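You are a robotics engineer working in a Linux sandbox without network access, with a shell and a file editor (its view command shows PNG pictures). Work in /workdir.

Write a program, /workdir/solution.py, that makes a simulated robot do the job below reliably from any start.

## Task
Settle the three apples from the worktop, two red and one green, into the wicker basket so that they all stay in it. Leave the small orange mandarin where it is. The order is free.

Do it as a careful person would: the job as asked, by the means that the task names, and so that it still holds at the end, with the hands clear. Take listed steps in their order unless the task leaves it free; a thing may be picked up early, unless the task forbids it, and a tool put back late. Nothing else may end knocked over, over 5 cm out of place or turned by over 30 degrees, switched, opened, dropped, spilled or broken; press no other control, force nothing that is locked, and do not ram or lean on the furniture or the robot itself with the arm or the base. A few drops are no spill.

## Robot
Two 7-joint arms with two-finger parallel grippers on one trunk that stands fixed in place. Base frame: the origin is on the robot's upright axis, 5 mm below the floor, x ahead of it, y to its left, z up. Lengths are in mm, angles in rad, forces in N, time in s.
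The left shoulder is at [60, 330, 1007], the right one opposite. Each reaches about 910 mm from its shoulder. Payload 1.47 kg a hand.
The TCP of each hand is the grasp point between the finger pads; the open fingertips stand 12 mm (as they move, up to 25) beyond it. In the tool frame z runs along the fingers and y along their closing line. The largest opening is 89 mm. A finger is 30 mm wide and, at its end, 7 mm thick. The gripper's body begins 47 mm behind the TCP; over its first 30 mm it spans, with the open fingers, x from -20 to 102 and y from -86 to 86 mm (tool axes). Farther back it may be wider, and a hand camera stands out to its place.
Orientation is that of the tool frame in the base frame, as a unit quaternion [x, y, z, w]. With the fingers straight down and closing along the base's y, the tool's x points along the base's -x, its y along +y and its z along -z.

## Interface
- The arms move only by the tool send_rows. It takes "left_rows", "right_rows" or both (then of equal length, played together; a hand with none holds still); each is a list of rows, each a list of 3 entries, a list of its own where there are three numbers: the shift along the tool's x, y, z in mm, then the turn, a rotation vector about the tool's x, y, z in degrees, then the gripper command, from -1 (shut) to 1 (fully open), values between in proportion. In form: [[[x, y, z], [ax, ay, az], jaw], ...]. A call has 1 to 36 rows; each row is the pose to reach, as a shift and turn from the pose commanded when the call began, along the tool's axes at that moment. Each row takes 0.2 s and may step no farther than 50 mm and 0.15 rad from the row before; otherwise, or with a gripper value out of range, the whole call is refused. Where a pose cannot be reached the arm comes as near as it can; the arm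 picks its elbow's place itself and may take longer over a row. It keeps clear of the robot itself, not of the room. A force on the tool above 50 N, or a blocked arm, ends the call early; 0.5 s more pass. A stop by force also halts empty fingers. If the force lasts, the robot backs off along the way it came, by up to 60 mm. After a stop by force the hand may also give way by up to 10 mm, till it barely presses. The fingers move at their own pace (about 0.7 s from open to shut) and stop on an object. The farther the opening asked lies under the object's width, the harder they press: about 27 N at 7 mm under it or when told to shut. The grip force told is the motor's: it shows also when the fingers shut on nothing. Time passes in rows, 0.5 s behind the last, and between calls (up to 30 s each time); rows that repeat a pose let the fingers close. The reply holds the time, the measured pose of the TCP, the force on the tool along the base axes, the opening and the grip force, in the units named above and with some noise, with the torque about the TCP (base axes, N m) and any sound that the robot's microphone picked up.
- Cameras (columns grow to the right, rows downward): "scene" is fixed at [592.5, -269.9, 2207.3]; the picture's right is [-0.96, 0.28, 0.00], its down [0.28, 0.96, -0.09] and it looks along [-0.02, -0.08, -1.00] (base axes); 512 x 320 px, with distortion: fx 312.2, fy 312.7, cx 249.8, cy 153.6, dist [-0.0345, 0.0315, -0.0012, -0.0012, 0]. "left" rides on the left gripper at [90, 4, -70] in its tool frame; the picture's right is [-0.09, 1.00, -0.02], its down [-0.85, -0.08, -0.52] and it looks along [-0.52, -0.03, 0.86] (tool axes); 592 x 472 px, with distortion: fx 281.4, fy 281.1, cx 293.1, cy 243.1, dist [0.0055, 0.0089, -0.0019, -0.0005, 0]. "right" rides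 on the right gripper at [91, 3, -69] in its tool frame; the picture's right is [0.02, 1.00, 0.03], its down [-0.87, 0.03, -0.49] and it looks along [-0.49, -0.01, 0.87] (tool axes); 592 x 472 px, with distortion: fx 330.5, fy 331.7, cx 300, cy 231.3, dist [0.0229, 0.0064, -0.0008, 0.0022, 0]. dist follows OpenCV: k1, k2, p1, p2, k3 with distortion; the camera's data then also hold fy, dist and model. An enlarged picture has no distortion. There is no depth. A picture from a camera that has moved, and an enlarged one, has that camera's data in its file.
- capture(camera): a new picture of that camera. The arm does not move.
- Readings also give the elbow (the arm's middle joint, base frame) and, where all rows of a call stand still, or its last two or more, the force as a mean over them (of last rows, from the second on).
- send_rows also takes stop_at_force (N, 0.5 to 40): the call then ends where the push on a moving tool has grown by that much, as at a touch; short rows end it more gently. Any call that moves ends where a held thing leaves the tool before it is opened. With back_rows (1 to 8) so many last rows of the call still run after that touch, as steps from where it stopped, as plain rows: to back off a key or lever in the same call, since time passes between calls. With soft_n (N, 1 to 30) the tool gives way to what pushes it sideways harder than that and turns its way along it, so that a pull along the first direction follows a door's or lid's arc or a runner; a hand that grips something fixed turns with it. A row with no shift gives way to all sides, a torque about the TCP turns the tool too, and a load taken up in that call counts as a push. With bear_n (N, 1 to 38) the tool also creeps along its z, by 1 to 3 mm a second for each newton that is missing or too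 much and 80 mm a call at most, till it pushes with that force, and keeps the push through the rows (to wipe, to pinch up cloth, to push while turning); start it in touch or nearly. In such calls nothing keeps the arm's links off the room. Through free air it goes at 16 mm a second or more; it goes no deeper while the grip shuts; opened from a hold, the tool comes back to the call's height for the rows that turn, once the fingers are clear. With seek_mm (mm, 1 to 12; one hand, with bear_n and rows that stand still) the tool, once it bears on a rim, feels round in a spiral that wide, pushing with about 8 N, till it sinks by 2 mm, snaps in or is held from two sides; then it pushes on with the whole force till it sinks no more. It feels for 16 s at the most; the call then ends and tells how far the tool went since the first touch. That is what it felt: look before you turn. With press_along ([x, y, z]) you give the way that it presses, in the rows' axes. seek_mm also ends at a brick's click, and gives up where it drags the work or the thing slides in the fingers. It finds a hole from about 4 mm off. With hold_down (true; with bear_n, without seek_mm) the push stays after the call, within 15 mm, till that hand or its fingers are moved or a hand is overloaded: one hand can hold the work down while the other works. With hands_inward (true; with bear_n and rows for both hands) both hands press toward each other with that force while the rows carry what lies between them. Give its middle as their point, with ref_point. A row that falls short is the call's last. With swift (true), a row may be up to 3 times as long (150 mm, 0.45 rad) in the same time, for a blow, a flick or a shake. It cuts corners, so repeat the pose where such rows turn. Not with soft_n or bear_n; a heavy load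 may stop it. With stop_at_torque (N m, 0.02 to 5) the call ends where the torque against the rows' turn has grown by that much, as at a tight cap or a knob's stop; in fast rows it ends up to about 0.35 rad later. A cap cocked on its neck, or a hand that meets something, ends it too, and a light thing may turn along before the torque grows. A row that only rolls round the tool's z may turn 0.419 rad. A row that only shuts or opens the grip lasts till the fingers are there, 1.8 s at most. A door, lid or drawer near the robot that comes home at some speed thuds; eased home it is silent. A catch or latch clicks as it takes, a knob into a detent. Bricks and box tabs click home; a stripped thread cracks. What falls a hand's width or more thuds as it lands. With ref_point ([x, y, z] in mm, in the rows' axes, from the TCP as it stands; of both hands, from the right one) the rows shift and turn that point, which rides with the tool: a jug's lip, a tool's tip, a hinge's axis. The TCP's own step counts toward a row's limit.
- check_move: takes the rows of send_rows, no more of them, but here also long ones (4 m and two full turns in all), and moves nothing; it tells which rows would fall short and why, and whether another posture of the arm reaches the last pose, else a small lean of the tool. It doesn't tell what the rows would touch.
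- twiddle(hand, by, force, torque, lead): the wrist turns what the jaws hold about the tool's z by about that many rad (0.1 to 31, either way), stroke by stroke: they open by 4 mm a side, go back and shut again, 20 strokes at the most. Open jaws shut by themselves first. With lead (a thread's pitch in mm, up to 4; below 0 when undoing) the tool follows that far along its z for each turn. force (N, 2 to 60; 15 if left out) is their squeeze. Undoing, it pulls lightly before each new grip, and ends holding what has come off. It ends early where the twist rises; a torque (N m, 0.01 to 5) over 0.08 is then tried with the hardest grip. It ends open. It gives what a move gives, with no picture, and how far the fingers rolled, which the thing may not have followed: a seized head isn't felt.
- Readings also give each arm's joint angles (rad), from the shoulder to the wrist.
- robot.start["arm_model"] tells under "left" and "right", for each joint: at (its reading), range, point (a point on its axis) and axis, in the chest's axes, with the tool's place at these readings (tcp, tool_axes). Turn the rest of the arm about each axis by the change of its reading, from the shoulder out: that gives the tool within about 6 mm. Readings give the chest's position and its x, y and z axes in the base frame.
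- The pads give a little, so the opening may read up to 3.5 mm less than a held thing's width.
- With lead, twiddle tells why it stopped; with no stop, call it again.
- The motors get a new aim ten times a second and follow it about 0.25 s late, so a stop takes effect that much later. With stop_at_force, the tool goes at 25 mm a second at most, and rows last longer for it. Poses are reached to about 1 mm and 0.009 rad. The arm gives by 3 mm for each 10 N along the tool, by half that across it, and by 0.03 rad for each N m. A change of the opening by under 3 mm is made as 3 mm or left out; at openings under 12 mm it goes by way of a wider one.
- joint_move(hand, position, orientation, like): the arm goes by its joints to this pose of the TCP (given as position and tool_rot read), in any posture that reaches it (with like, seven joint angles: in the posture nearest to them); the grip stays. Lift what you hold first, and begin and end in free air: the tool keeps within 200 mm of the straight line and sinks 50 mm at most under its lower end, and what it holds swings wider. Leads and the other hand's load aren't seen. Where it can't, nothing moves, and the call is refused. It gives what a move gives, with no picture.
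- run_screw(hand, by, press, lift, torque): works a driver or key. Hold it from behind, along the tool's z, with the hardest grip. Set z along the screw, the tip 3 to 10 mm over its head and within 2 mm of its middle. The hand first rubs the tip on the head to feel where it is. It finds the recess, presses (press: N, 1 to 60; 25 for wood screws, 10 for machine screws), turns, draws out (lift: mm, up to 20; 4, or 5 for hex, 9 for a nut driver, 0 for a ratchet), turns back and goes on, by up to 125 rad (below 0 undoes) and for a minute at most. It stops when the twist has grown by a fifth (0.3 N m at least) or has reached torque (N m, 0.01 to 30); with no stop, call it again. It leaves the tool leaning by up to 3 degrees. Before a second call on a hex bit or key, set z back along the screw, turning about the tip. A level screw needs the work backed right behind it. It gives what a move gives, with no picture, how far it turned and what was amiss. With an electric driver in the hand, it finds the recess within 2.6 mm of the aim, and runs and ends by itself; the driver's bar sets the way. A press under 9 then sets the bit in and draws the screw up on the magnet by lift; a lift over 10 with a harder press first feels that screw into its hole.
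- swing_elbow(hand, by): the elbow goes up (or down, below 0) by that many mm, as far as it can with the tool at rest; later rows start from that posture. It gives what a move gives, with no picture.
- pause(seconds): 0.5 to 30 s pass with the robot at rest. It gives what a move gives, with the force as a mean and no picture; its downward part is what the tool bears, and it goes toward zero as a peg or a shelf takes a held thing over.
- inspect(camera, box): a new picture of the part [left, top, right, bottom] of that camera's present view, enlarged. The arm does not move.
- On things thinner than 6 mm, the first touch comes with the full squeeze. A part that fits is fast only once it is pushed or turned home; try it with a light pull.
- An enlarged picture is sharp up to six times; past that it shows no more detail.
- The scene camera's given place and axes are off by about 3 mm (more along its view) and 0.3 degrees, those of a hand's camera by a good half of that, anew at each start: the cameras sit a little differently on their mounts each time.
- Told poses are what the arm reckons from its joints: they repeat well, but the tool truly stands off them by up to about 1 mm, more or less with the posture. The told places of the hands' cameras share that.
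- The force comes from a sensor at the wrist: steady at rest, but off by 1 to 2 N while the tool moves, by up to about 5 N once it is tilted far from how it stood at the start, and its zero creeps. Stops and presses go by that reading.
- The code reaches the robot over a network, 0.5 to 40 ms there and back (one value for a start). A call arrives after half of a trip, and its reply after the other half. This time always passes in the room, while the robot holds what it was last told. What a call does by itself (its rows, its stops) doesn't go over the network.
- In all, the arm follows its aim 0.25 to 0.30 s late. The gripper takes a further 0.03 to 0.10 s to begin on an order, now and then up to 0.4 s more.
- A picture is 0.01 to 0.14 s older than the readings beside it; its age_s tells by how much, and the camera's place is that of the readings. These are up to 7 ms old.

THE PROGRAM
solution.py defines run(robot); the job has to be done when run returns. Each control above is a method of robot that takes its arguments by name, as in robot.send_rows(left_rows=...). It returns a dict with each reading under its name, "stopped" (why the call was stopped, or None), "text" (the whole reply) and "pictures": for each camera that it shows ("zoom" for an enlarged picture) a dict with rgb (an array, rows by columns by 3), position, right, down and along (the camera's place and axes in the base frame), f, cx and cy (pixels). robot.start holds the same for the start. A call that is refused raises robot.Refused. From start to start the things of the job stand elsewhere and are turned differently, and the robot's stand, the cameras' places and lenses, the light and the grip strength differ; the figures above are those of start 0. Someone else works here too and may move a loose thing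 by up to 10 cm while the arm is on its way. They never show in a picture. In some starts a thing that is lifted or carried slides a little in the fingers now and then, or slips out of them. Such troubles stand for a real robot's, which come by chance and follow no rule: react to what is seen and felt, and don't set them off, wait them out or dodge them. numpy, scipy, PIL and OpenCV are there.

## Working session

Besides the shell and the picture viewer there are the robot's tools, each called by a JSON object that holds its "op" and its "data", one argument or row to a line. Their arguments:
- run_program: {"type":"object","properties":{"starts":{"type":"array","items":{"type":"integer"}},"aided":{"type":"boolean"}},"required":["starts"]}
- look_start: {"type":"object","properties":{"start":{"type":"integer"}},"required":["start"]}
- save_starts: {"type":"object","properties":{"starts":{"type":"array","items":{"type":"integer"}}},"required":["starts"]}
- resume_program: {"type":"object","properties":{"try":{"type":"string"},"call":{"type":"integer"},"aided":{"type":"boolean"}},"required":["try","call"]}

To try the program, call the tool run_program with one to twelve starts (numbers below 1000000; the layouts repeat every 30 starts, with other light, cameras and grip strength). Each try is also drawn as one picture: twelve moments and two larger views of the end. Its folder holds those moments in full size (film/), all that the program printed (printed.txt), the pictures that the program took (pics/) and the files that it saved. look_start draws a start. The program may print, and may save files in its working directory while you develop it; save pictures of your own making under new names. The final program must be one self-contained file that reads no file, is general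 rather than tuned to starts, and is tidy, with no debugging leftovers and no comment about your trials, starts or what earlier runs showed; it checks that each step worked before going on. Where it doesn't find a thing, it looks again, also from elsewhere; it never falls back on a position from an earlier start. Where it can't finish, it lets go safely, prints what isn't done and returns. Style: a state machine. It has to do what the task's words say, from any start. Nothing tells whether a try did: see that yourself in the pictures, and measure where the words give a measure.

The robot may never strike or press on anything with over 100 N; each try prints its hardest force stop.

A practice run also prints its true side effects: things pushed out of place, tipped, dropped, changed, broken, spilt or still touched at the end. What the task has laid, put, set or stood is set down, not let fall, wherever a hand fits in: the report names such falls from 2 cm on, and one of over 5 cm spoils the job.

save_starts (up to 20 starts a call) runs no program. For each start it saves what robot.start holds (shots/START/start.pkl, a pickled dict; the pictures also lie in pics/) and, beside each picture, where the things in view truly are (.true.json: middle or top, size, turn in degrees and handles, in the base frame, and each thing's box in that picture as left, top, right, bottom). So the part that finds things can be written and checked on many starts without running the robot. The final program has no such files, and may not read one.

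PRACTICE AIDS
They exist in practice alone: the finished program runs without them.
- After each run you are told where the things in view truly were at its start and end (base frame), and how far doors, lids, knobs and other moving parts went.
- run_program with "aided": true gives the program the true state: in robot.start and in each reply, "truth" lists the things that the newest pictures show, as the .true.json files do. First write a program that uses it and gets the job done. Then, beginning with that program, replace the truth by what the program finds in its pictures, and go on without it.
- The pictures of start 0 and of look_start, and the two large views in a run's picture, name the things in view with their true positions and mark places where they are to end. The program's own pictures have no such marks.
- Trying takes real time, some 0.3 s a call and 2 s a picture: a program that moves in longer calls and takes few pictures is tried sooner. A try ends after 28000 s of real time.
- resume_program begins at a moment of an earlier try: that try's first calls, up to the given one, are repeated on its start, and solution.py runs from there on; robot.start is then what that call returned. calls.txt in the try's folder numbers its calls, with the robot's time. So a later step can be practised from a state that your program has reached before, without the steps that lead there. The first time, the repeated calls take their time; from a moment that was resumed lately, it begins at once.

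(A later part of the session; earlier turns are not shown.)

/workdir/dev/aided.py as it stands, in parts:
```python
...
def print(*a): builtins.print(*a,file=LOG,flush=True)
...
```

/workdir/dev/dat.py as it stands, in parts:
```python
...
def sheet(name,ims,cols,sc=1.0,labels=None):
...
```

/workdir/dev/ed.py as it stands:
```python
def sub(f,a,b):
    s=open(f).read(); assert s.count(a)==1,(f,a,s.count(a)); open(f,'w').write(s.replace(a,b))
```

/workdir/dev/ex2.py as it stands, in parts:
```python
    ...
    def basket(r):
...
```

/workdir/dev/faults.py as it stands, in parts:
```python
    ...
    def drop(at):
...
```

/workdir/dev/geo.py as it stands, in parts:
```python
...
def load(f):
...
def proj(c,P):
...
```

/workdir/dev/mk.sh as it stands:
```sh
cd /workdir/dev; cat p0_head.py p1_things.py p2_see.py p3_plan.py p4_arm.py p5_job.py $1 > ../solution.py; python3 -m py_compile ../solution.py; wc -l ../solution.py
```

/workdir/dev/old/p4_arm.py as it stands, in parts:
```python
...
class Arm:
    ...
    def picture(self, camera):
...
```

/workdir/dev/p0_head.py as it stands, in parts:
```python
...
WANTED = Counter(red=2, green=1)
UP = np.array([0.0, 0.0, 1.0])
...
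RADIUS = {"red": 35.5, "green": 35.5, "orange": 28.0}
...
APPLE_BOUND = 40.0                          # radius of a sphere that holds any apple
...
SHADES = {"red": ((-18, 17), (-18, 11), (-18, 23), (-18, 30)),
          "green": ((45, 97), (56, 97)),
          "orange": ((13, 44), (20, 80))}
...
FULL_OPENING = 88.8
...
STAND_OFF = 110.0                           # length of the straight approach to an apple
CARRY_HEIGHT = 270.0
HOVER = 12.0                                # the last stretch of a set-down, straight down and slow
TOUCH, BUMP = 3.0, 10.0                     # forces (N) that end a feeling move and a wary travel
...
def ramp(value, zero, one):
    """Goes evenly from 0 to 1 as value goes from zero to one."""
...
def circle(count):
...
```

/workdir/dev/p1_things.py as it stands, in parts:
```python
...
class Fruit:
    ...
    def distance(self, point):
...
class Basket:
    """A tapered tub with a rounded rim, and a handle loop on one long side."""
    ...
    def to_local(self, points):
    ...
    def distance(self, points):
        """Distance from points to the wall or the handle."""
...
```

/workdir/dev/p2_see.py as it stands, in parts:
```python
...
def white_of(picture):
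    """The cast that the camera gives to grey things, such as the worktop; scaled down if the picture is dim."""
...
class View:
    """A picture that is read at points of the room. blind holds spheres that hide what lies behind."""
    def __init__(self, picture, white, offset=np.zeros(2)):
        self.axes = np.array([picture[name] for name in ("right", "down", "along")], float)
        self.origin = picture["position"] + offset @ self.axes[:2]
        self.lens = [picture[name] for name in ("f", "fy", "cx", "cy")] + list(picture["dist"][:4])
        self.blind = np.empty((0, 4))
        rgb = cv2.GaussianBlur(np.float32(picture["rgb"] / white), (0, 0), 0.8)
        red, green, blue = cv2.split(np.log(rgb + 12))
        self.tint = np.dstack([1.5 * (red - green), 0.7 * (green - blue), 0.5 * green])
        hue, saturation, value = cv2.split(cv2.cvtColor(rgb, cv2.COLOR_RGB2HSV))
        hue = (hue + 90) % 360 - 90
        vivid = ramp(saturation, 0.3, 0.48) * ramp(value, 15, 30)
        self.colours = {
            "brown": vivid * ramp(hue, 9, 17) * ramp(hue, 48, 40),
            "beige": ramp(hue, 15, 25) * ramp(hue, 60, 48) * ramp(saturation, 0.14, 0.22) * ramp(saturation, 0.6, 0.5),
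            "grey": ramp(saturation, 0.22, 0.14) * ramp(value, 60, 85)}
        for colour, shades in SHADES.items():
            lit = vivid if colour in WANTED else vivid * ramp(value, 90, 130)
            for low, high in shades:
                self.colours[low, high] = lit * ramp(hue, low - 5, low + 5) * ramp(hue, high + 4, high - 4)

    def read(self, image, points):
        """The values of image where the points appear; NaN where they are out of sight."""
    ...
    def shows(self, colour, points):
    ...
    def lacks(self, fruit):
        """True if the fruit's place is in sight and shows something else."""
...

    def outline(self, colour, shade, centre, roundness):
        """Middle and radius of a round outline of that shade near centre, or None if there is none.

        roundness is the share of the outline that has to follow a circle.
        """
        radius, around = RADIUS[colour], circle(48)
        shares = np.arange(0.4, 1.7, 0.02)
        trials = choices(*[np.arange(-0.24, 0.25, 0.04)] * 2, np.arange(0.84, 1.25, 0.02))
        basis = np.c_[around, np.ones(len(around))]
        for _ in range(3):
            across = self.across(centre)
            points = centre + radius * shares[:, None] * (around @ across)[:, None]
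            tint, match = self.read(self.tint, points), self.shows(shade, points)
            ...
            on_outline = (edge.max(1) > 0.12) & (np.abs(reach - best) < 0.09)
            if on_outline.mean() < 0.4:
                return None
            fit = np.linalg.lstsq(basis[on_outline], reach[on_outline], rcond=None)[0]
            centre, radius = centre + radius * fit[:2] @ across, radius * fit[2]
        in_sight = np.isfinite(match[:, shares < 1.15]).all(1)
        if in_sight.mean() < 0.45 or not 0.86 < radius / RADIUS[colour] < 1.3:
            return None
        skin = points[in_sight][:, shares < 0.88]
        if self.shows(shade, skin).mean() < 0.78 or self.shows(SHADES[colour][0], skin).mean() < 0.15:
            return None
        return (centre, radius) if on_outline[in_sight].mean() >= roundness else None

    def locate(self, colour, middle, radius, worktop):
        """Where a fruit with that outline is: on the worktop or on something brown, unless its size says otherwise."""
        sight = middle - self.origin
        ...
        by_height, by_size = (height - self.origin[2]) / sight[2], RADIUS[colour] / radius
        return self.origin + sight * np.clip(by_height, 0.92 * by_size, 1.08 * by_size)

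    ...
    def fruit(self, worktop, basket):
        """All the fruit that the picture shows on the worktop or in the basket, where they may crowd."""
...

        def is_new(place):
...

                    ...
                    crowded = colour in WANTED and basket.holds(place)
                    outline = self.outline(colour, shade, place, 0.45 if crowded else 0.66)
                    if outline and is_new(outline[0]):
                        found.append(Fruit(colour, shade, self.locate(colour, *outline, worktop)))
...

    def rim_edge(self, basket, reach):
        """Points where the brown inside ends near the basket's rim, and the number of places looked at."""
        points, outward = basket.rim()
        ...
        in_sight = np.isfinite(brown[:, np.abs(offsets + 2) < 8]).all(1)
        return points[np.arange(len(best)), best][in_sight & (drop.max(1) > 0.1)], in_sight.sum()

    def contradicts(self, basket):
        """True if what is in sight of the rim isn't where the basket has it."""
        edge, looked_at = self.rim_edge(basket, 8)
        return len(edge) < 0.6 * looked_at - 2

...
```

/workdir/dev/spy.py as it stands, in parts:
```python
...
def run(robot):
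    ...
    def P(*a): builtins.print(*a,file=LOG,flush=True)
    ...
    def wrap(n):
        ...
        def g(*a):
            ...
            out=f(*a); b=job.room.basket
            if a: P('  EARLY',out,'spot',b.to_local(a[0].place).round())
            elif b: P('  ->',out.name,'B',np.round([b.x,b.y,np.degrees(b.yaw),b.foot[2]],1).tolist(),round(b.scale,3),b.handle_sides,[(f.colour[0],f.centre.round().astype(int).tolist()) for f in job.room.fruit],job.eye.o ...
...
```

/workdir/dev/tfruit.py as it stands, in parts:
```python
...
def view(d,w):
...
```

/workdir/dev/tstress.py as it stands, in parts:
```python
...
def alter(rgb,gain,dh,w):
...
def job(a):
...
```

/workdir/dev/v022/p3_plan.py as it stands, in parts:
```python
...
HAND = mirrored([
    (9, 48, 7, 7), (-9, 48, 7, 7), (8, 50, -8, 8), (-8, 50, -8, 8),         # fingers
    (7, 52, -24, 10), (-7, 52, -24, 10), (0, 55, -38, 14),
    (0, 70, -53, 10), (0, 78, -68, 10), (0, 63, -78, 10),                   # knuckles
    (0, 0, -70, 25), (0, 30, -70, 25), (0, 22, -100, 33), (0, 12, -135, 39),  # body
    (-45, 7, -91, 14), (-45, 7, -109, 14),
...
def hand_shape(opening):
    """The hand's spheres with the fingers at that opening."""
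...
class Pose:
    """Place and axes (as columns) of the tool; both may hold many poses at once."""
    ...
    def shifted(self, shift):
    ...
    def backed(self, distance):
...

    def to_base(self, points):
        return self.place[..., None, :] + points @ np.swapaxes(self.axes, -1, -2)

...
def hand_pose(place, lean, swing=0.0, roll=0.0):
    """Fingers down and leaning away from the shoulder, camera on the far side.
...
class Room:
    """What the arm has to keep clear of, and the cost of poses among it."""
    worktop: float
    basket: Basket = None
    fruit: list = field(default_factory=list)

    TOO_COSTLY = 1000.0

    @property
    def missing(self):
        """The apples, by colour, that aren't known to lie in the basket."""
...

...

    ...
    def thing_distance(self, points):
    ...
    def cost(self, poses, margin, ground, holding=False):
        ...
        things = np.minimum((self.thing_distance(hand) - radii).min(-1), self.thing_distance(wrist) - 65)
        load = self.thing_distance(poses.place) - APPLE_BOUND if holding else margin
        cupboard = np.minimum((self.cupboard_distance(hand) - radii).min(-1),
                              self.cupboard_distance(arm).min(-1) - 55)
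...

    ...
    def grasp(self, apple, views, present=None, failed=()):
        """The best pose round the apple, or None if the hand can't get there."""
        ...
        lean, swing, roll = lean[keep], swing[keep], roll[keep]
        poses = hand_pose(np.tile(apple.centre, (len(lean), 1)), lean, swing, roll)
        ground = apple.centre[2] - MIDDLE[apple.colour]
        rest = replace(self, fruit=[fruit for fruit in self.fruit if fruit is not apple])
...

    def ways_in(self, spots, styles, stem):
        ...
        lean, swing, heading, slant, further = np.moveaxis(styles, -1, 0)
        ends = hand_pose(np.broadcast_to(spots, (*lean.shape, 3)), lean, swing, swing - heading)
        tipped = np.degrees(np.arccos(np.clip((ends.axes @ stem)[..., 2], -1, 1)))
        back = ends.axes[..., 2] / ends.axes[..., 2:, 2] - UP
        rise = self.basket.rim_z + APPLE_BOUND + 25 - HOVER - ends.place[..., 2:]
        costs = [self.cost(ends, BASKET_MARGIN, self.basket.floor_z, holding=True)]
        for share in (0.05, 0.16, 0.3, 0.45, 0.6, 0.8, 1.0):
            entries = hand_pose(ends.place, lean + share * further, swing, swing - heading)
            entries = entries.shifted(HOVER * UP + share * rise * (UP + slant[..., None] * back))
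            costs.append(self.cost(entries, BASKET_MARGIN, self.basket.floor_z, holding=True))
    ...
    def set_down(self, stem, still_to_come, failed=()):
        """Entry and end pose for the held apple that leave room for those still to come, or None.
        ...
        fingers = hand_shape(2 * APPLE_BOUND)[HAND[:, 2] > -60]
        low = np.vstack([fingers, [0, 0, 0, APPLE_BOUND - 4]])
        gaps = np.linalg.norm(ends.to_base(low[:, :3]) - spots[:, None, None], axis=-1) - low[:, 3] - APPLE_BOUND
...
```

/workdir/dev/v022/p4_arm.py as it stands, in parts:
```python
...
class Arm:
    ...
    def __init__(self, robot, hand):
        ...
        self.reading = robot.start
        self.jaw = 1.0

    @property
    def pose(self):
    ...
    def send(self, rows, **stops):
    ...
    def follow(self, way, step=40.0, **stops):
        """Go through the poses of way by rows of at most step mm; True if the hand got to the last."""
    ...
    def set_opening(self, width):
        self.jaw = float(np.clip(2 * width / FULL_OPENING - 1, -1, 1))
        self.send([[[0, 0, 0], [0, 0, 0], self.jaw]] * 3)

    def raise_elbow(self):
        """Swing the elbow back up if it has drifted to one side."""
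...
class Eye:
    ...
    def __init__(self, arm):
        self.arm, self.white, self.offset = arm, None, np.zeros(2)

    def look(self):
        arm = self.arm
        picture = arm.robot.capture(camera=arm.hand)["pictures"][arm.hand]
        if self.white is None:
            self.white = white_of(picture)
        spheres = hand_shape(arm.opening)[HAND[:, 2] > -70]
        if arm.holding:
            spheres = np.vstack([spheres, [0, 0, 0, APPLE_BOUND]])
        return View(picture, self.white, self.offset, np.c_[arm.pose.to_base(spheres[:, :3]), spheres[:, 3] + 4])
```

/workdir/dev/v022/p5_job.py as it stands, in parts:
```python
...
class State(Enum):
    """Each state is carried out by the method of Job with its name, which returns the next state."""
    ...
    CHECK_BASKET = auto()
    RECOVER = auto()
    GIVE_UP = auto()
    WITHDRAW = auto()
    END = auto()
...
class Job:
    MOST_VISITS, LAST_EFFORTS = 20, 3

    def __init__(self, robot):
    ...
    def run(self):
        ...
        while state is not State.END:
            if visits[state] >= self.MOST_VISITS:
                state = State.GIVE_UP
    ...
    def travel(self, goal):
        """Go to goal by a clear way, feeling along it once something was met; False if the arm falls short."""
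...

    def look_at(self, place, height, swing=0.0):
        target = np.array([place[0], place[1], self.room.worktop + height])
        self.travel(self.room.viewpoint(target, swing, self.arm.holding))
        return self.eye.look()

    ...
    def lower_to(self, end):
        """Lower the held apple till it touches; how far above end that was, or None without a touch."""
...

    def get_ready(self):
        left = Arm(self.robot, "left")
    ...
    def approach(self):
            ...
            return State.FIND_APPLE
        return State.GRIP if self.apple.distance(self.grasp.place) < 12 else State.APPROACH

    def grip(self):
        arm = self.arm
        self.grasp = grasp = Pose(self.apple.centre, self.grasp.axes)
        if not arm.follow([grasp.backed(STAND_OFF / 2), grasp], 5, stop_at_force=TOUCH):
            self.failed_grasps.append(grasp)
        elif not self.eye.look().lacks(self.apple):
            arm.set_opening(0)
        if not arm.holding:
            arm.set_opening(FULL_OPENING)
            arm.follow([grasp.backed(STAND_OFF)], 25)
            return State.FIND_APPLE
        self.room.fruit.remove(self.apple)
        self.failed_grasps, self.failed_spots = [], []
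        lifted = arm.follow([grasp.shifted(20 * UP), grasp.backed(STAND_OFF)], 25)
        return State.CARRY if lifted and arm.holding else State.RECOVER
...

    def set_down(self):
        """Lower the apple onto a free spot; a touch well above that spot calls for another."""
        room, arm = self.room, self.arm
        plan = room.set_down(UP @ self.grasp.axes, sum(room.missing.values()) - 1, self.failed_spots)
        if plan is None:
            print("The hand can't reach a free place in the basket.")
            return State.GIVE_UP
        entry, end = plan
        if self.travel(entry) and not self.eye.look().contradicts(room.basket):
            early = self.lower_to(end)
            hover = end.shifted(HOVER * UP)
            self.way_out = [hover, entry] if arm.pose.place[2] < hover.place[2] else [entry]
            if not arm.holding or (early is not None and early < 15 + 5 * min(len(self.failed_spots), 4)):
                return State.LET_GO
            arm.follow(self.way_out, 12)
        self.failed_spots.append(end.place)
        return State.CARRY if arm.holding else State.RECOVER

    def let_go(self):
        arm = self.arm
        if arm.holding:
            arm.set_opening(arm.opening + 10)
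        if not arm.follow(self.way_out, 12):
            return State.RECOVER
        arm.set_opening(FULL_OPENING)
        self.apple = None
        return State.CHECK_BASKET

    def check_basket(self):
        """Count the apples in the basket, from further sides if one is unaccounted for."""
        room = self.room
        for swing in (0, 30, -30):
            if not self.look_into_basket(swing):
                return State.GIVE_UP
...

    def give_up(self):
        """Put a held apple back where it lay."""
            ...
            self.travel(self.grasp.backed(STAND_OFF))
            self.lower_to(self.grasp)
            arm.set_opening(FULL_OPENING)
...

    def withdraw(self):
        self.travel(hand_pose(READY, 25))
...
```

View /workdir/pics/a.png

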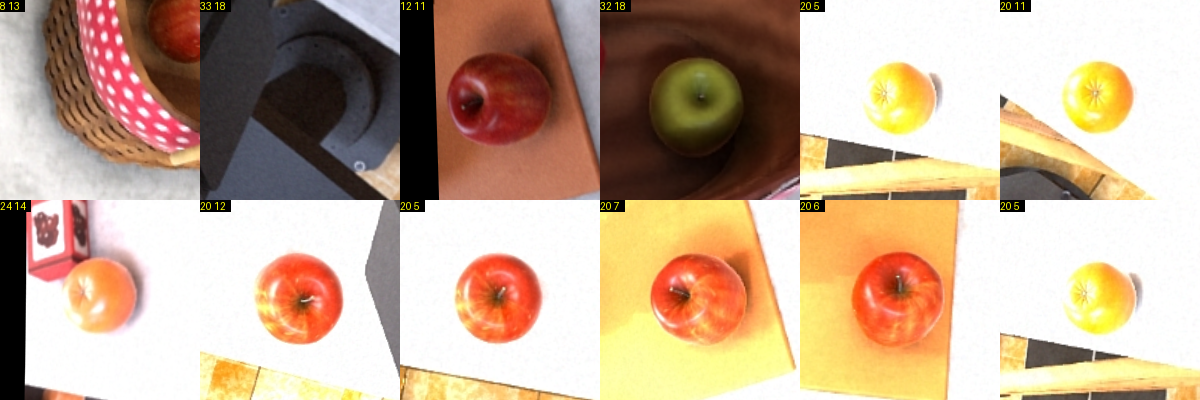

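```bash
cd /workdir/dev && python3 - <<'EOF'
from ed import sub
sub('p2_see.py','''            "grey": ramp(saturation, 0.22, 0.14) * ramp(value, 60, 85)}
''','''            "grey": ramp(saturation, 0.22, 0.14) * ramp(value, 60, 85),
            "dark": ramp(value, 70, 50),
            "glare": ramp(np.float32(picture["rgb"]).max(2), 240, 250)}
''')
sub('p2_see.py','''        skin = points[in_sight][:, shares < 0.88]
        if self.shows(shade, skin).mean() < 0.78 or self.shows(SHADES[colour][0], skin).mean() < 0.15:
            return None
        return (centre, radius) if on_outline[in_sight].mean() >= roundness else None
''','''        of_shade, of_usual_shade, glaring, dark = (self.shows(name, points[in_sight][:, shares < 0.88]).mean()
                                                   for name in (shade, SHADES[colour][0], "glare", "dark"))
        if of_shade < 0.78 - 0.2 * glaring or (colour in WANTED and of_usual_shade < 0.3):
            return None
        roundness = on_outline[in_sight].mean()
        convincing = roundness >= 0.45 if crowded else roundness >= 0.66 and dark < 0.8
        return (centre, radius) if convincing else None
''')
sub('p2_see.py','''    def outline(self, colour, shade, centre, roundness):''','''    def outline(self, colour, shade, centre, crowded):''')
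sub('p2_see.py','''        roundness is the share of the outline that has to follow a circle.
''','''        Where fruit is crowded it may lie in the dark, and less of its outline has to show.
''')
sub('p2_see.py','''                    outline = self.outline(colour, shade, place, 0.45 if crowded else 0.66)
                    if outline and is_new(outline[0]):''','''                    outline = self.outline(colour, shade, place, crowded)
                    if outline and is_new(outline[0]) and basket.distance(outline[0]) > RADIUS[colour] / 2:''')
sub('p2_see.py','0.92 * by_size, 1.08 * by_size','0.9 * by_size, 1.1 * by_size')

# held apple
sub('p0_head.py','''CARRY_HEIGHT = 270.0
''','''BEST_SEAT = np.array([3.0, 0.0, -3.0])      # an apple gripped here (tool frame) has most room to slide
CARRY_HEIGHT = 270.0
''')
sub('p3_plan.py','''    """What the arm has to keep clear of, and the cost of poses among it."""
    worktop: float
    basket: Basket = None
    fruit: list = field(default_factory=list)
''','''    """What the arm has to keep clear of, and the cost of poses among it.

    seat is the middle of a held apple in the tool frame.
    """
    worktop: float
    basket: Basket = None
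    fruit: list = field(default_factory=list)
    seat: np.ndarray = field(default_factory=BEST_SEAT.copy)
''')
sub('p3_plan.py','''    def to_base(self, points):
        return self.place[..., None, :]''','''    def seated(self, seat):
        """Shifted so that the point seat of the tool frame comes to lie at place."""
        return self.shifted(-self.axes @ seat)

    def to_base(self, points):
        return self.place[..., None, :]''')
sub('p3_plan.py','''        load = self.thing_distance(poses.place) - APPLE_BOUND if holding else margin
''','''        load = self.thing_distance(poses.place + poses.axes @ self.seat) - APPLE_BOUND if holding else margin
''')
sub('p3_plan.py','''        poses = hand_pose(np.tile(apple.centre, (len(lean), 1)), lean, swing, roll)
''','''        poses = hand_pose(np.tile(apple.centre, (len(lean), 1)), lean, swing, roll).seated(BEST_SEAT)
''')
sub('p3_plan.py','''        ends = hand_pose(np.broadcast_to(spots, (*lean.shape, 3)), lean, swing, swing - heading)
''','''        spots = np.broadcast_to(spots, (*lean.shape, 3))
        ends = hand_pose(spots, lean, swing, swing - heading).seated(self.seat)
''')
sub('p3_plan.py','''HOVER - ends.place[..., 2:]''','''HOVER - spots[..., 2:]''')
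sub('p3_plan.py','''            entries = hand_pose(ends.place, lean + share * further, swing, swing - heading)
''','''            entries = hand_pose(spots, lean + share * further, swing, swing - heading).seated(self.seat)
''')
sub('p3_plan.py','''        low = np.vstack([fingers, [0, 0, 0, APPLE_BOUND - 4]])''','''        low = np.vstack([fingers, [*self.seat, APPLE_BOUND - 4]])''')
sub('p4_arm.py','''        self.arm, self.white, self.offset = arm, None, np.zeros(2)

    def look(self):
''','''        self.arm, self.white, self.offset = arm, None, np.zeros(2)

    def look(self, apple):
        """A new view, and the seat of the apple if the hand holds it."""
''')
sub('p4_arm.py','''        spheres = hand_shape(arm.opening)[HAND[:, 2] > -70]
        if arm.holding:
            spheres = np.vstack([spheres, [0, 0, 0, APPLE_BOUND]])
        return View(picture, self.white, self.offset, np.c_[arm.pose.to_base(spheres[:, :3]), spheres[:, 3] + 4])
''','''        view, seat = View(picture, self.white, self.offset), BEST_SEAT
        spheres = hand_shape(arm.opening)[HAND[:, 2] > -70]
        if arm.holding:
            seat = view.seat(apple, arm.pose, arm.gripped_width / 2 + 4)
            spheres = np.vstack([spheres, [*seat, APPLE_BOUND]])
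        view.blind = np.c_[arm.pose.to_base(spheres[:, :3]), spheres[:, 3] + 4]
        return view, seat
''')
sub('p4_arm.py','''        self.jaw = 1.0
''','''        self.jaw, self.gripped_width = 1.0, FULL_OPENING
''')
sub('p4_arm.py','''        self.send([[[0, 0, 0], [0, 0, 0], self.jaw]] * 3)
''','''        self.send([[[0, 0, 0], [0, 0, 0], self.jaw]] * 3)
        self.gripped_width = self.opening
''')
s=open('p5_job.py').read().replace('self.eye.look()','self.look()'); open('p5_job.py','w').write(s)
sub('p5_job.py','''    def look_at(self, place''','''    def look(self):
        view, self.room.seat = self.eye.look(self.apple)
        return view

    def look_at(self, place''')
sub('p5_job.py','''        return State.GRIP if self.apple.distance(self.grasp.place) < 12 else State.APPROACH
''','''        aim = self.grasp.place + self.grasp.axes @ BEST_SEAT
        return State.GRIP if self.apple.distance(aim) < 12 else State.APPROACH
''')
sub('p5_job.py','''        self.grasp = grasp = Pose(self.apple.centre, self.grasp.axes)
        if not arm.follow([grasp.backed(STAND_OFF / 2), grasp], 5, stop_at_force=TOUCH):
            self.failed_grasps.append(grasp)
        elif not self.look().lacks(self.apple):
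            arm.set_opening(0)
        if not arm.holding:
            arm.set_opening(FULL_OPENING)
            arm.follow([grasp.backed(STAND_OFF)], 25)
            return State.FIND_APPLE
        self.room.fruit.remove(self.apple)
        self.failed_grasps, self.failed_spots = [], []
''','''        self.grasp = grasp = Pose(self.apple.centre, self.grasp.axes).seated(BEST_SEAT)
        self.room.fruit.remove(self.apple)
        round_it = arm.follow([grasp.backed(STAND_OFF / 2), grasp], 5, stop_at_force=TOUCH)
        if round_it and not self.look().lacks(self.apple):
            arm.set_opening(0)
        if not arm.holding:
            self.failed_grasps.append(grasp)
            arm.set_opening(FULL_OPENING)
            arm.follow([grasp.backed(STAND_OFF)], 25)
            return State.FIND_APPLE
        self.failed_grasps = []
''')
sub('p5_job.py','''    def grip(self):
        arm''','''    def grip(self):
        """Feel the way round the apple, shut the fingers if it is still there, and lift it."""
        arm''')
s=open('p5_job.py').read()
a=s.index('    def set_down(self)'); b=s.index('    def check_basket')
s=s[:a]+'''    def set_down(self):
        """Lower the apple onto a free spot; a touch well above that spot calls for another, or for a new grip."""
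        room, arm = self.room, self.arm
        plan = room.set_down(UP @ self.grasp.axes, sum(room.missing.values()) - 1, self.failed_spots)
        if plan is None:
            print("With this grip the hand can't reach a free place in the basket.")
            return State.REGRIP
        (entry, end), seat = plan, room.seat
        if self.travel(entry) and not self.look().contradicts(room.basket):
            if np.linalg.norm(room.seat) > np.linalg.norm(seat) + 8:
                return State.SET_DOWN
            early = self.lower_to(end)
            hover = end.shifted(HOVER * UP)
            self.way_out = [hover, entry] if arm.pose.place[2] < hover.place[2] else [entry]
            if not arm.holding or (early is not None and early < 17 + 6 * min(len(self.failed_spots), 3)):
                return State.LET_GO
            arm.follow(self.way_out, 12)
        self.failed_spots.append(end.place)
        if not arm.holding:
            return State.RECOVER
        return State.CARRY if len(self.failed_spots) % self.TRIES_A_GRIP else State.REGRIP

    def let_go(self):
        arm = self.arm
        self.apple, self.failed_spots = None, []
        if arm.holding:
            arm.set_opening(max(arm.opening, arm.gripped_width) + 10)
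        if not arm.follow(self.way_out, 12):
            return State.RECOVER
        arm.set_opening(FULL_OPENING)
        return State.CHECK_BASKET

'''+s[b:]
a=s.index('    def give_up(self)'); b=s.index('    def withdraw')
s=s[:a]+'''    def regrip(self):
        self.put_back()
        return State.FIND_APPLE

    def give_up(self):
        self.put_back()
        return State.WITHDRAW

'''+s[b:]
a=s.index('    def get_ready(self)')
s=s[:a]+'''    def put_back(self):
        """Set a held apple down where it lay."""
        arm = self.arm
        if arm.holding:
            self.travel(self.grasp.backed(STAND_OFF))
            self.lower_to(self.grasp.shifted(np.linalg.norm(self.room.seat) * UP / 2))
            arm.set_opening(FULL_OPENING)
            arm.follow([self.grasp.backed(STAND_OFF)], 25)

'''+s[a:]
open('p5_job.py','w').write(s)
sub('p5_job.py','''    RECOVER = auto()
''','''    RECOVER = auto()
    REGRIP = auto()
''')
sub('p5_job.py','''    MOST_VISITS, LAST_EFFORTS = 20, 3
''','''    MOST_VISITS, MOST_REGRIPS, TRIES_A_GRIP, LAST_EFFORTS = 20, 2, 4, 3
''')
sub('p5_job.py','''            if visits[state] >= self.MOST_VISITS:''','''            if visits[state] >= (self.MOST_REGRIPS if state is State.REGRIP else self.MOST_VISITS):''')
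sub('spy.py',"P('  EARLY',out,'spot',b.to_local(a[0].place).round())","P('  EARLY',out,'spot',b.to_local(a[0].place).round(),'seat',job.room.seat)")
EOF
sh mk.sh spy.py; cat faults.py; python3 tstress.py 023 '[(0,0)]' Fred,Fgreen,Mappl,Mmand,Forange; python3 tstress.py 015,016 '[(0,0),(90,0),(320,0),(0,-5),(0,6),(290,5)]' Fred,Fgreen,Forange,lacks
```

```text
1142 ../solution.py

DONE=set();MODE=[]
def fault(name,k,job,state,seq):
    def once(tag):
        if tag in DONE: return False
        DONE.add(tag); builtins.print('fault',tag); return True
    def drop(at):
        rows=k['right_rows']; i=int(len(rows)*at); p=rows[i]
        k['right_rows']=(rows[:i]+[[p[0],p[1],1.0]]*3+[[p[0],p[1],-1.0]]*4)[-36:]
    if not MODE:
        b=[t for t in job.robot.start['truth'] if t['name']=='wicker basket'][0]
        MODE.append({669:0,605:1,677:2,706:3,723:4,683:5}[round(b['centre'][0])])
    m=MODE[0]; n=seq.count('let_go'); rows=name=='send_rows'
    if m==0:
        if state=='grip' and rows and job.arm.holding and once(('lift',n)): drop([0.25,0.5,0.7][n])
    if m==1:
        if state=='carry' and rows and n<2 and once(('carry',n)): drop([0.3,0.5][n])
    if m==2:
        if state=='set_down' and rows and 'stop_at_force' in k and n<2 and once(('lower',n)): drop([0.7,0.5][n])
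    if m==3:
        if state=='find_apple' and name=='capture' and job.apple and once(('moved',n)):
            real=job.room.grasp
            def g(apple,*a):
                if len(a)>1 and once(('shift',n)): apple.centre=apple.centre+[[70,70,0],[0,-90,0],[-25,20,0]][n]
                return Room.grasp(job.room,apple,*a)
            job.room.grasp=g
    if m==4:
        if state=='grip' and rows and once(('basket',n)):
            b=job.room.basket; d=np.array([[-30,-95,0],[-90,0,0],[-20,90,0]][n])
            for f in job.room.fruit:
                if b.holds(f.centre): f.centre=f.centre+d
            b.x+=d[0];b.y+=d[1]
    if m==5:
        if state=='carry' and name=='capture' and once(('late',n)):
            def sd(*a):
                if once(('lateshift',n)):
                    b=job.room.basket; d=np.array([[-20,-40,0],[-30,0,0],[10,35,0]][n])
                    for f in job.room.fruit:
                        if b.holds(f.centre): f.centre=f.centre+d
                    b.x+=d[0];b.y+=d[1]
                return Room.set_down(job.room,*a)
            job.room.set_down=sd
(0, 0) {'ok': 84}
(0, 0) {'ok': 336}
(90, 0) {'ok': 335, 'Mmand': 1}
(320, 0) {'ok': 332, 'Mmand': 4, 'nobasket': 2, 'contra': 1, 'basket': 1}
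(0, -5) {'ok': 333, 'Mmand': 2, 'nobasket': 1, 'MapplB': 1}
(0, 6) {'ok': 336}
(290, 5) {'ok': 336}
```

```bash
cd /workdir/dev && python3 - <<'EOF'
from ed import sub
sub('p5_job.py','self.lower_to(self.grasp.shifted(np.linalg.norm(self.room.seat) * UP / 2))','self.lower_to(self.grasp)')
EOF
cat > tb2.py <<'EOF'
from tstress import *
import geo
D=pickle.load(open('/workdir/runs/016_start33/data.pkl','rb'))
w0=white_of(D[1]['pic']); gain=320/np.percentile(D[6]['pic']['rgb'].min(2),75); ims=[]
for d in D[:5]: d['pic']['rgb']=alter(d['pic']['rgb'],gain,0,w0)
E=pickle.load(open('/workdir/runs/023_start20/data.pkl','rb'))
for X in(D,E):
  w=white_of(X[1]['pic']); B=Basket(**X[6]['basket']); print(gain,w0,w)
  for d in X[2:5]:
    v=view(d,w); e,k=v.rim_edge(B,10); im=d['pic']['rgb'].copy(); print(len(e),k)
    p={k:(np.array(x,float) if isinstance(x,list) else x) for k,x in d['pic'].items()}
    for u in geo.proj(p,e): cv2.circle(im,tuple(int(x) for x in u),2,(0,0,255),-1)
    ims.append(im)
sheet('a',ims,3,.7)
EOF
python3 tb2.py
```

```text
1.8497109826589595 [0.9647059  0.97282606 1.0609756 ] [0.9838235  0.97203946 1.0434783 ]
71 90
62 90
60 90
1.8497109826589595 [0.9647059  0.97282606 1.0609756 ] [1.0537634  0.98455596 0.959217  ]
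54 74
60 77
75 87
```

View /workdir/pics/a.png

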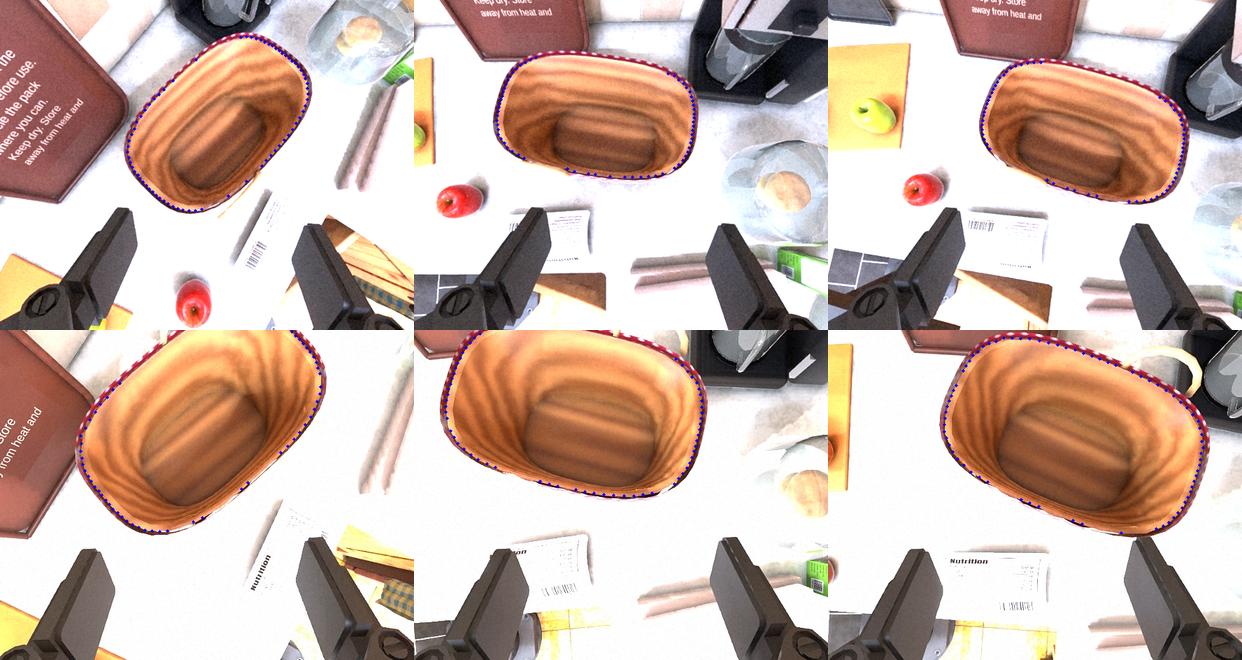

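```bash
cd /workdir/dev && python3 - <<'EOF'
from ed import sub
sub('p2_see.py','''        """Points where the brown inside ends near the basket's rim, and the number of places looked at."""''','''        """Points where the brown inside ends near the basket's rim, and how many were to be expected."""''')
sub('p2_see.py','''        return points[np.arange(len(best)), best][in_sight & (drop.max(1) > 0.1)], in_sight.sum()
''','''        expected = (1 - 0.4 * np.nan_to_num(self.shows("glare", points)).mean(1))[in_sight].sum()
        return points[np.arange(len(best)), best][in_sight & (drop.max(1) > 0.1)], expected
''')
s=open('p2_see.py').read().replace('looked_at','expected'); open('p2_see.py','w').write(s)
EOF
sh mk.sh spy.py;  python3 tstress.py 015,016 '[(320,0)]' basket,nobasket,contra
```

```text
1143 ../solution.py
(320, 0) {'ok': 332, 'Mmand': 4}
```

{"op": "run_program", "data": {
  "starts": [20,29,1040,1043,1064,1103,1109,1100],
  "aided": true
}}

```text
start 20: the program ran to its end; ended at 170 s after 78 calls; force stops 0; side effects: none; picture: runs/033_start20/film.png
truly, at the start (base frame, mm): apple middle [689.0, -178.0, 941.0], turned 62.0 degrees; wicker basket middle [743.0, -638.0, 1002.0], turned 75.0 degrees; apple middle [707.0, -10.0, 941.0], turned -54.0 degrees; apple middle [467.0, -218.0, 933.0], turned -26.0 degrees; mandarin middle [427.0, 9.0, 924.0], turned -133.0 degrees; raisins pack middle [556.0, 139.0, 963.0], turned -92.0 degrees
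truly, at the end (base frame, mm): apple middle [702.0, -704.0, 939.0], turned -23.0 degrees; wicker basket middle [743.0, -638.0, 1002.0], turned 75.0 degrees; apple middle [728.0, -572.0, 939.0], turned -81.0 degrees; apple middle [785.0, -641.0, 939.0], turned -46.0 degrees; wipes packet middle [496.0, -542.0, 926.0], turned 97.0 degrees; kitchen scale tare button middle [491.0, 316.0, 947.0], slid to -0.0 (shut 0.0, open 2.0); spread tub middle [560.0, 382.0, 977.0], turned -86.0 degrees
truly, parts that move: kitchen scale tare button slides from 0 (shut) to 2 (open) mm: -0 at the start, -0 to -0 on the way, -0 at the end; filter basket slides from 0 (shut) to 125 (open) mm: 0 at the start, 0 to 0 on the way, 0 at the end; coffee maker switch turns from 0 (shut) to 22 (open) degrees: 0 at the start, 0 to 0 on the way, 0 at the end; pod drawer slides from 0 (shut) to 85 (open) mm: 0 at the start, 0 to 0 on the way, 0 at the end
All three apples are seen lying in the basket.
27 states 169.7 cpu 12

start 29: the program ran to its end; ended at 163 s after 73 calls; force stops 0; side effects: none; picture: runs/033_start29/film.png
truly, at the start (base frame, mm): apple middle [783.0, 164.0, 942.0], turned 36.0 degrees; wicker basket middle [748.0, -552.0, 997.0], turned -85.0 degrees; apple middle [721.0, -65.0, 942.0], turned -2.0 degrees; apple middle [497.0, -169.0, 935.0], turned 164.0 degrees; mandarin middle [481.0, 156.0, 924.0], turned -74.0 degrees
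truly, at the end (base frame, mm): apple middle [761.0, -484.0, 943.0], turned -131.0 degrees; wicker basket middle [748.0, -552.0, 997.0], turned -85.0 degrees; apple middle [754.0, -610.0, 943.0], turned -53.0 degrees; apple middle [793.0, -548.0, 940.0], turned 168.0 degrees; wipes packet middle [534.0, -417.0, 924.0], turned 98.0 degrees
truly, parts that move: filter basket slides from 0 (shut) to 125 (open) mm: 0 at the start, 0 to 0 on the way, 0 at the end; kitchen scale tare button slides from 0 (shut) to 2 (open) mm: -0 at the start, -0 to -0 on the way, -0 at the end; pod drawer slides from 0 (shut) to 85 (open) mm: 0 at the start, 0 to 0 on the way, 0 at the end
All three apples are seen lying in the basket.
25 states 163.4 cpu 11

start 1040: the program ran to its end; ended at 158 s after 72 calls; force stops 0; side effects: none; picture: runs/033_start1040/film.png
truly, at the start (base frame, mm): apple middle [689.0, -178.0, 941.0], turned 62.0 degrees; wicker basket middle [743.0, -638.0, 1002.0], turned 75.0 degrees; apple middle [707.0, -10.0, 941.0], turned -54.0 degrees; apple middle [467.0, -218.0, 933.0], turned -26.0 degrees; mandarin middle [427.0, 9.0, 924.0], turned -133.0 degrees; raisins pack middle [556.0, 139.0, 963.0], turned -92.0 degrees
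truly, at the end (base frame, mm): apple middle [711.0, -725.0, 939.0], turned 130.0 degrees; wicker basket middle [743.0, -638.0, 1002.0], turned 75.0 degrees; apple middle [773.0, -582.0, 942.0], turned -178.0 degrees; apple middle [781.0, -651.0, 939.0], turned -107.0 degrees; wipes packet middle [496.0, -542.0, 926.0], turned 97.0 degrees; kitchen scale tare button middle [491.0, 316.0, 947.0], slid to -0.0 (shut 0.0, open 2.0); spread tub middle [560.0, 382.0, 977.0], turned -86.0 degrees
truly, parts that move: kitchen scale tare button slides from 0 (shut) to 2 (open) mm: -0 at the start, -0 to -0 on the way, -0 at the end; filter basket slides from 0 (shut) to 125 (open) mm: 0 at the start, 0 to 0 on the way, 0 at the end; coffee maker switch turns from 0 (shut) to 22 (open) degrees: 0 at the start, 0 to 0 on the way, 0 at the end; pod drawer slides from 0 (shut) to 85 (open) mm: 0 at the start, 0 to 0 on the way, 0 at the end
All three apples are seen lying in the basket.
25 states 158.4 cpu 10

start 1043: the program ran to its end; ended at 157 s after 71 calls; force stops 0; side effects: none; picture: runs/033_start1043/film.png
truly, at the start (base frame, mm): apple middle [775.0, -19.0, 948.0], turned 8.0 degrees; wicker basket middle [694.0, -479.0, 1005.0], turned -70.0 degrees; apple middle [696.0, -188.0, 948.0], turned -82.0 degrees; apple middle [432.0, -69.0, 940.0], turned 83.0 degrees; raisins pack middle [554.0, 131.0, 969.0], turned -59.0 degrees; mandarin middle [538.0, 40.0, 930.0], turned -91.0 degrees
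truly, at the end (base frame, mm): apple middle [649.0, -406.0, 952.0], turned -87.0 degrees; wicker basket middle [694.0, -479.0, 1005.0], turned -70.0 degrees; apple middle [705.0, -560.0, 946.0], turned -44.0 degrees; apple middle [733.0, -456.0, 946.0], turned 107.0 degrees; wipes packet middle [451.0, -506.0, 933.0], turned -90.0 degrees; kitchen scale tare button middle [547.0, 344.0, 954.0], slid to -0.0 (shut 0.0, open 2.0)
truly, parts that move: kitchen scale tare button slides from 0 (shut) to 2 (open) mm: -0 at the start, -0 to -0 on the way, -0 at the end; filter basket slides from 0 (shut) to 125 (open) mm: 0 at the start, 0 to 0 on the way, 0 at the end; pan cupboard right door turns from 0 (shut) to 84 (open) degrees: 0 at the start, 0 to 0 on the way, 0 at the end
All three apples are seen lying in the basket.
25 states 156.6 cpu 10

start 1064: the program ran to its end; ended at 160 s after 72 calls; force stops 0; side effects: none; picture: runs/033_start1064/film.png
truly, at the start (base frame, mm): apple middle [608.0, 63.0, 941.0], turned -81.0 degrees; wicker basket middle [744.0, -446.0, 1008.0], turned -89.0 degrees; apple middle [646.0, -97.0, 941.0], turned -96.0 degrees; apple middle [406.0, -40.0, 933.0], turned 71.0 degrees; raisins pack middle [448.0, 193.0, 962.0], turned -52.0 degrees; mandarin middle [496.0, 59.0, 924.0], turned -102.0 degrees
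truly, at the end (base frame, mm): apple middle [714.0, -363.0, 939.0], turned -178.0 degrees; wicker basket middle [744.0, -446.0, 1008.0], turned -89.0 degrees; apple middle [750.0, -542.0, 940.0], turned -84.0 degrees; apple middle [793.0, -442.0, 939.0], turned 60.0 degrees; wipes packet middle [481.0, -455.0, 924.0], turned -80.0 degrees; kitchen scale tare button middle [431.0, 398.0, 947.0], slid to -0.0 (shut 0.0, open 2.0); crumpled foil middle [571.0, 306.0, 1032.0], turned -79.0 degrees; raisins pack middle [448.0, 193.0, 962.0], turned -52.0 degrees; spread tub middle [496.0, 468.0, 977.0], turned -83.0 degrees
truly, parts that move: kitchen scale tare button slides from 0 (shut) to 2 (open) mm: -0 at the start, -0 to -0 on the way, -0 at the end; filter basket slides from 0 (shut) to 125 (open) mm: 0 at the start, 0 to 0 on the way, 0 at the end
All three apples are seen lying in the basket.
25 states 160.3 cpu 11

start 1103: the program ran to its end; ended at 162 s after 73 calls; force stops 0; side effects: none; picture: runs/033_start1103/film.png
truly, at the start (base frame, mm): apple middle [775.0, -19.0, 948.0], turned 8.0 degrees; wicker basket middle [694.0, -479.0, 1005.0], turned -70.0 degrees; apple middle [696.0, -188.0, 948.0], turned -82.0 degrees; apple middle [432.0, -69.0, 940.0], turned 83.0 degrees; raisins pack middle [554.0, 131.0, 969.0], turned -59.0 degrees; mandarin middle [538.0, 40.0, 930.0], turned -91.0 degrees; crumpled foil middle [669.0, 229.0, 1039.0], turned -89.0 degrees; milk jug middle [800.0, 24.0, 1406.0], turned -83.0 degrees
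truly, at the end (base frame, mm): apple middle [682.0, -436.0, 948.0], turned -137.0 degrees; wicker basket middle [694.0, -479.0, 1005.0], turned -70.0 degrees; apple middle [702.0, -562.0, 947.0], turned -63.0 degrees; apple middle [733.0, -479.0, 946.0], turned -1.0 degrees; wipes packet middle [451.0, -506.0, 933.0], turned -90.0 degrees; kitchen scale tare button middle [547.0, 344.0, 954.0], slid to -0.0 (shut 0.0, open 2.0)
truly, parts that move: kitchen scale tare button slides from 0 (shut) to 2 (open) mm: -0 at the start, -0 to -0 on the way, -0 at the end; filter basket slides from 0 (shut) to 125 (open) mm: 0 at the start, 0 to 0 on the way, 0 at the end; pan cupboard right door turns from 0 (shut) to 84 (open) degrees: 0 at the start, 0 to 0 on the way, 0 at the end
All three apples are seen lying in the basket.
25 states 162.5 cpu 10

start 1109: the program ran to its end; ended at 170 s after 73 calls; force stops 0; side effects: none; picture: runs/033_start1109/film.png
truly, at the start (base frame, mm): apple middle [783.0, 164.0, 942.0], turned 36.0 degrees; wicker basket middle [748.0, -552.0, 997.0], turned -85.0 degrees; apple middle [721.0, -65.0, 942.0], turned -2.0 degrees; apple middle [497.0, -169.0, 935.0], turned 164.0 degrees; mandarin middle [481.0, 156.0, 924.0], turned -74.0 degrees; raisins pack middle [579.0, 265.0, 962.0], turned -91.0 degrees
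truly, at the end (base frame, mm): apple middle [762.0, -494.0, 942.0], turned -156.0 degrees; wicker basket middle [748.0, -553.0, 997.0], turned -85.0 degrees; apple middle [776.0, -569.0, 941.0], turned -45.0 degrees; apple middle [737.0, -632.0, 947.0], turned -174.0 degrees; wipes packet middle [534.0, -417.0, 924.0], turned 98.0 degrees; kitchen scale tare button middle [510.0, 441.0, 948.0], slid to -0.0 (shut 0.0, open 2.0)
truly, parts that move: kitchen scale tare button slides from 0 (shut) to 2 (open) mm: -0 at the start, -0 to -0 on the way, -0 at the end; filter basket slides from 0 (shut) to 125 (open) mm: 0 at the start, 0 to 0 on the way, 0 at the end
All three apples are seen lying in the basket.
25 states 169.8 cpu 11

start 1100: the program ran to its end; ended at 163 s after 71 calls; force stops 0; side effects: none; picture: runs/033_start1100/film.png
truly, at the start (base frame, mm): apple middle [689.0, -178.0, 941.0], turned 62.0 degrees; wicker basket middle [743.0, -638.0, 1002.0], turned 75.0 degrees; apple middle [707.0, -10.0, 941.0], turned -54.0 degrees; apple middle [467.0, -218.0, 933.0], turned -26.0 degrees; mandarin middle [427.0, 9.0, 924.0], turned -133.0 degrees; raisins pack middle [556.0, 139.0, 963.0], turned -92.0 degrees
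truly, at the end (base frame, mm): apple middle [774.0, -642.0, 939.0], turned 49.0 degrees; wicker basket middle [743.0, -638.0, 1002.0], turned 75.0 degrees; apple middle [712.0, -724.0, 939.0], turned -41.0 degrees; apple middle [763.0, -549.0, 939.0], turned -136.0 degrees; wipes packet middle [496.0, -542.0, 926.0], turned 97.0 degrees; kitchen scale tare button middle [491.0, 316.0, 947.0], slid to -0.0 (shut 0.0, open 2.0); spread tub middle [560.0, 382.0, 977.0], turned -86.0 degrees
truly, parts that move: kitchen scale tare button slides from 0 (shut) to 2 (open) mm: -0 at the start, -0 to -0 on the way, -0 at the end; filter basket slides from 0 (shut) to 125 (open) mm: 0 at the start, 0 to 0 on the way, 0 at the end; pod drawer slides from 0 (shut) to 85 (open) mm: 0 at the start, 0 to 0 on the way, 0 at the end
All three apples are seen lying in the basket.
25 states 162.9 cpu 10
```

```bash
cd /workdir && python3 dev/summ.py 033; for f in runs/033_*/log.txt; do echo $f $(grep EARLY $f | sed 's/.*seat//'); done; grep -E '^[A-Z]|->' runs/033_start20/log.txt | cut -c1-190 | grep -B3 -A6 -m3 -E '^APPROACH' | head -50
```

```text
033_start1040 n25 early [2, 4, 1] jm 1 el 1 chk 3 off [2.9 0.4] h (1,) Berr 1.2 -0.9 z 5.9 sc 0.002 yaw 0.1 hs 1 [4,-1,0]>[3,0,1] [1,-1,-1]>[1,0,-1] [1,1,-2]>[2,1,-1]
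033_start1043 n25 early [4, 3, 6] jm 1 el 0 chk 3 off [2.6 2.1] h (-1,) Berr -1.0 0.6 z 1.6 sc -0.001 yaw 0.7 hs -1 [6,0,-5]>[5,0,-4] [3,1,-5]>[2,1,-3] [3,2,-5]>[4,2,-4]
033_start1064 n25 early [1, 1, 3] jm 1 el 0 chk 3 off [3.1 0.6] h (-1,) Berr -1.0 -0.6 z 4.2 sc -0.002 yaw 1.1 hs -1 [6,0,-3]>[5,0,-2] [3,1,-3]>[3,1,-3] [2,0,-2]>[2,0,-2]
033_start1100 n25 early [-1, -3, 0] jm 1 el 0 chk 3 off [-0.3  0.1] h (1,) Berr 0.2 0.2 z 5.2 sc -0.007 yaw 0.3 hs 1 [3,1,-1]>[4,0,0] [1,0,-2]>[1,0,0] [0,3,-2]>[0,0,-2]
033_start1103 n25 early [-3, 5, 11] jm 1 el 0 chk 3 off [ 2.4 -0.2] h (-1,) Berr -0.5 -1.6 z 3.4 sc 0.003 yaw 1.1 hs -1 [1,0,-5]>[1,-1,-4] [2,1,-2]>[3,1,-2] [2,0,-3]>[-3,0,-1]
033_start1109 n25 early [2, 2, 0] jm 1 el 0 chk 3 off [2.  1.4] h (-1,) Berr 0.2 -1.7 z 5.8 sc 0.003 yaw 0.1 hs -1 [3,-1,-2]>[4,-1,-1] [1,-1,-2]>[1,0,-1] [1,1,-2]>[1,0,-1]
033_start20 n27 early [0, 6, 4] jm 1 el 0 chk 3 off [1.3 1.3] h (1, -1) Berr 1.4 -0.1 z 2.8 sc 0.001 yaw 0.5 hs 1 [5,1,-2]>[3,1,-1] [3,1,-3]>[3,1,-1] [3,2,-4]>[0,2,-2]>[-2,2,0]
033_start29 n25 early [6, 3, 9] jm 1 el 0 chk 3 off [2.8 1.7] h (-1,) Berr -1.1 -0.2 z 3.9 sc -0.000 yaw 0.4 hs -1 [5,-1,-3]>[1,0,2] [1,0,-3]>[3,0,-2] [3,-1,-2]>[0,1,3]
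runs/033_start1040/log.txt [ 6. 0. -2.] [ 2. 0. -2.] [ 4. 0. -2.]
runs/033_start1043/log.txt [ 8. 0. -2.] [ 4. 0. -2.] [ 2. 0. -2.]
runs/033_start1064/log.txt [ 8. 0. -2.] [ 2. 0. -2.] [ 4. 0. -2.]
runs/033_start1100/log.txt [6. 0. 0.] [ 2. 0. -2.] [0. 0. 0.]
runs/033_start1103/log.txt [ 0. 0. -2.] [ 2. 0. -2.] [-2. 0. -2.]
runs/033_start1109/log.txt [ 4. 0. -2.] [ 2. 0. -2.] [ 2. 0. -2.]
runs/033_start20/log.txt [ 2. 0. -2.] [ 0. 0. -2.] [ 0. 0. -2.]
runs/033_start29/log.txt [4. 0. 0.] [ 0. 0. -2.] [ 2. 0. -2.]
  -> FIND_APPLE B [738.2, -636.0, 74.9, 900.2] 1.019 (1, -1) [] [1.3 1.3]
FIND_APPLE
  -> APPROACH B [738.2, -636.0, 74.9, 900.2] 1.019 (1, -1) [('r', [468, -217, 932]), ('r', [691, -178, 940]), ('g', [706, -8, 940]), ('o', [427, 10, 922])] 
APPROACH
  -> GRIP B [738.2, -636.0, 74.9, 900.2] 1.019 (1, -1) [('r', [465, -219, 934]), ('r', [691, -178, 940]), ('g', [706, -8, 940]), ('o', [427, 10, 922])] 
GRIP
  -> CARRY B [738.2, -636.0, 74.9, 900.2] 1.019 (1, -1) [('r', [691, -178, 940]), ('g', [706, -8, 940]), ('o', [427, 10, 922])] 
CARRY
  -> SET_DOWN B [738.6, -636.5, 75.5, 900.2] 1.019 (1, -1) [('r', [691, -178, 940]), ('g', [706, -8, 940]), ('o', [427, 10, 922])] 
SET_DOWN
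--
  -> FIND_APPLE B [738.5, -635.7, 75.4, 900.2] 1.019 (1, -1) [('r', [785, -640, 940]), ('r', [691, -178, 940]), ('g', [706, -8, 940]), ('o', [427, 10, 922])] 
FIND_APPLE
  -> APPROACH B [738.5, -635.7, 75.4, 900.2] 1.019 (1, -1) [('r', [689, -178, 940]), ('g', [706, -8, 940]), ('r', [785, -640, 940]), ('o', [427, 10, 922])] 
APPROACH
  -> GRIP B [738.5, -635.7, 75.4, 900.2] 1.019 (1, -1) [('r', [688, -177, 940]), ('g', [706, -8, 940]), ('r', [785, -640, 940]), ('o', [427, 10, 922])] 
GRIP
  -> CARRY B [738.5, -635.7, 75.4, 900.2] 1.019 (1, -1) [('g', [706, -8, 940]), ('r', [785, -640, 940]), ('o', [427, 10, 922])] 
CARRY
  -> SET_DOWN B [738.8, -636.5, 75.5, 900.2] 1.019 (1, -1) [('r', [785, -640, 940]), ('g', [706, -8, 940]), ('o', [427, 10, 922])] 
SET_DOWN
--
  -> FIND_APPLE B [738.0, -636.2, 75.4, 900.2] 1.019 (1, -1) [('r', [784, -640, 940]), ('r', [703, -704, 940]), ('g', [706, -8, 940]), ('o', [427, 10, 922])] 
FIND_APPLE
  -> APPROACH B [738.0, -636.2, 75.4, 900.2] 1.019 (1, -1) [('g', [706, -7, 940]), ('o', [427, 11, 922]), ('r', [784, -640, 940]), ('r', [703, -704, 940])] 
APPROACH
  -> GRIP B [738.0, -636.2, 75.4, 900.2] 1.019 (1, -1) [('g', [707, -7, 940]), ('o', [427, 11, 922]), ('r', [784, -640, 940]), ('r', [703, -704, 940])] 
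GRIP
  -> CARRY B [738.0, -636.2, 75.4, 900.2] 1.019 (1, -1) [('o', [427, 11, 922]), ('r', [784, -640, 940]), ('r', [703, -704, 940])] 
CARRY
  -> SET_DOWN B [738.9, -636.4, 75.6, 900.2] 1.019 (1, -1) [('r', [785, -640, 940]), ('r', [703, -705, 940]), ('o', [427, 11, 922])] 
SET_DOWN
```

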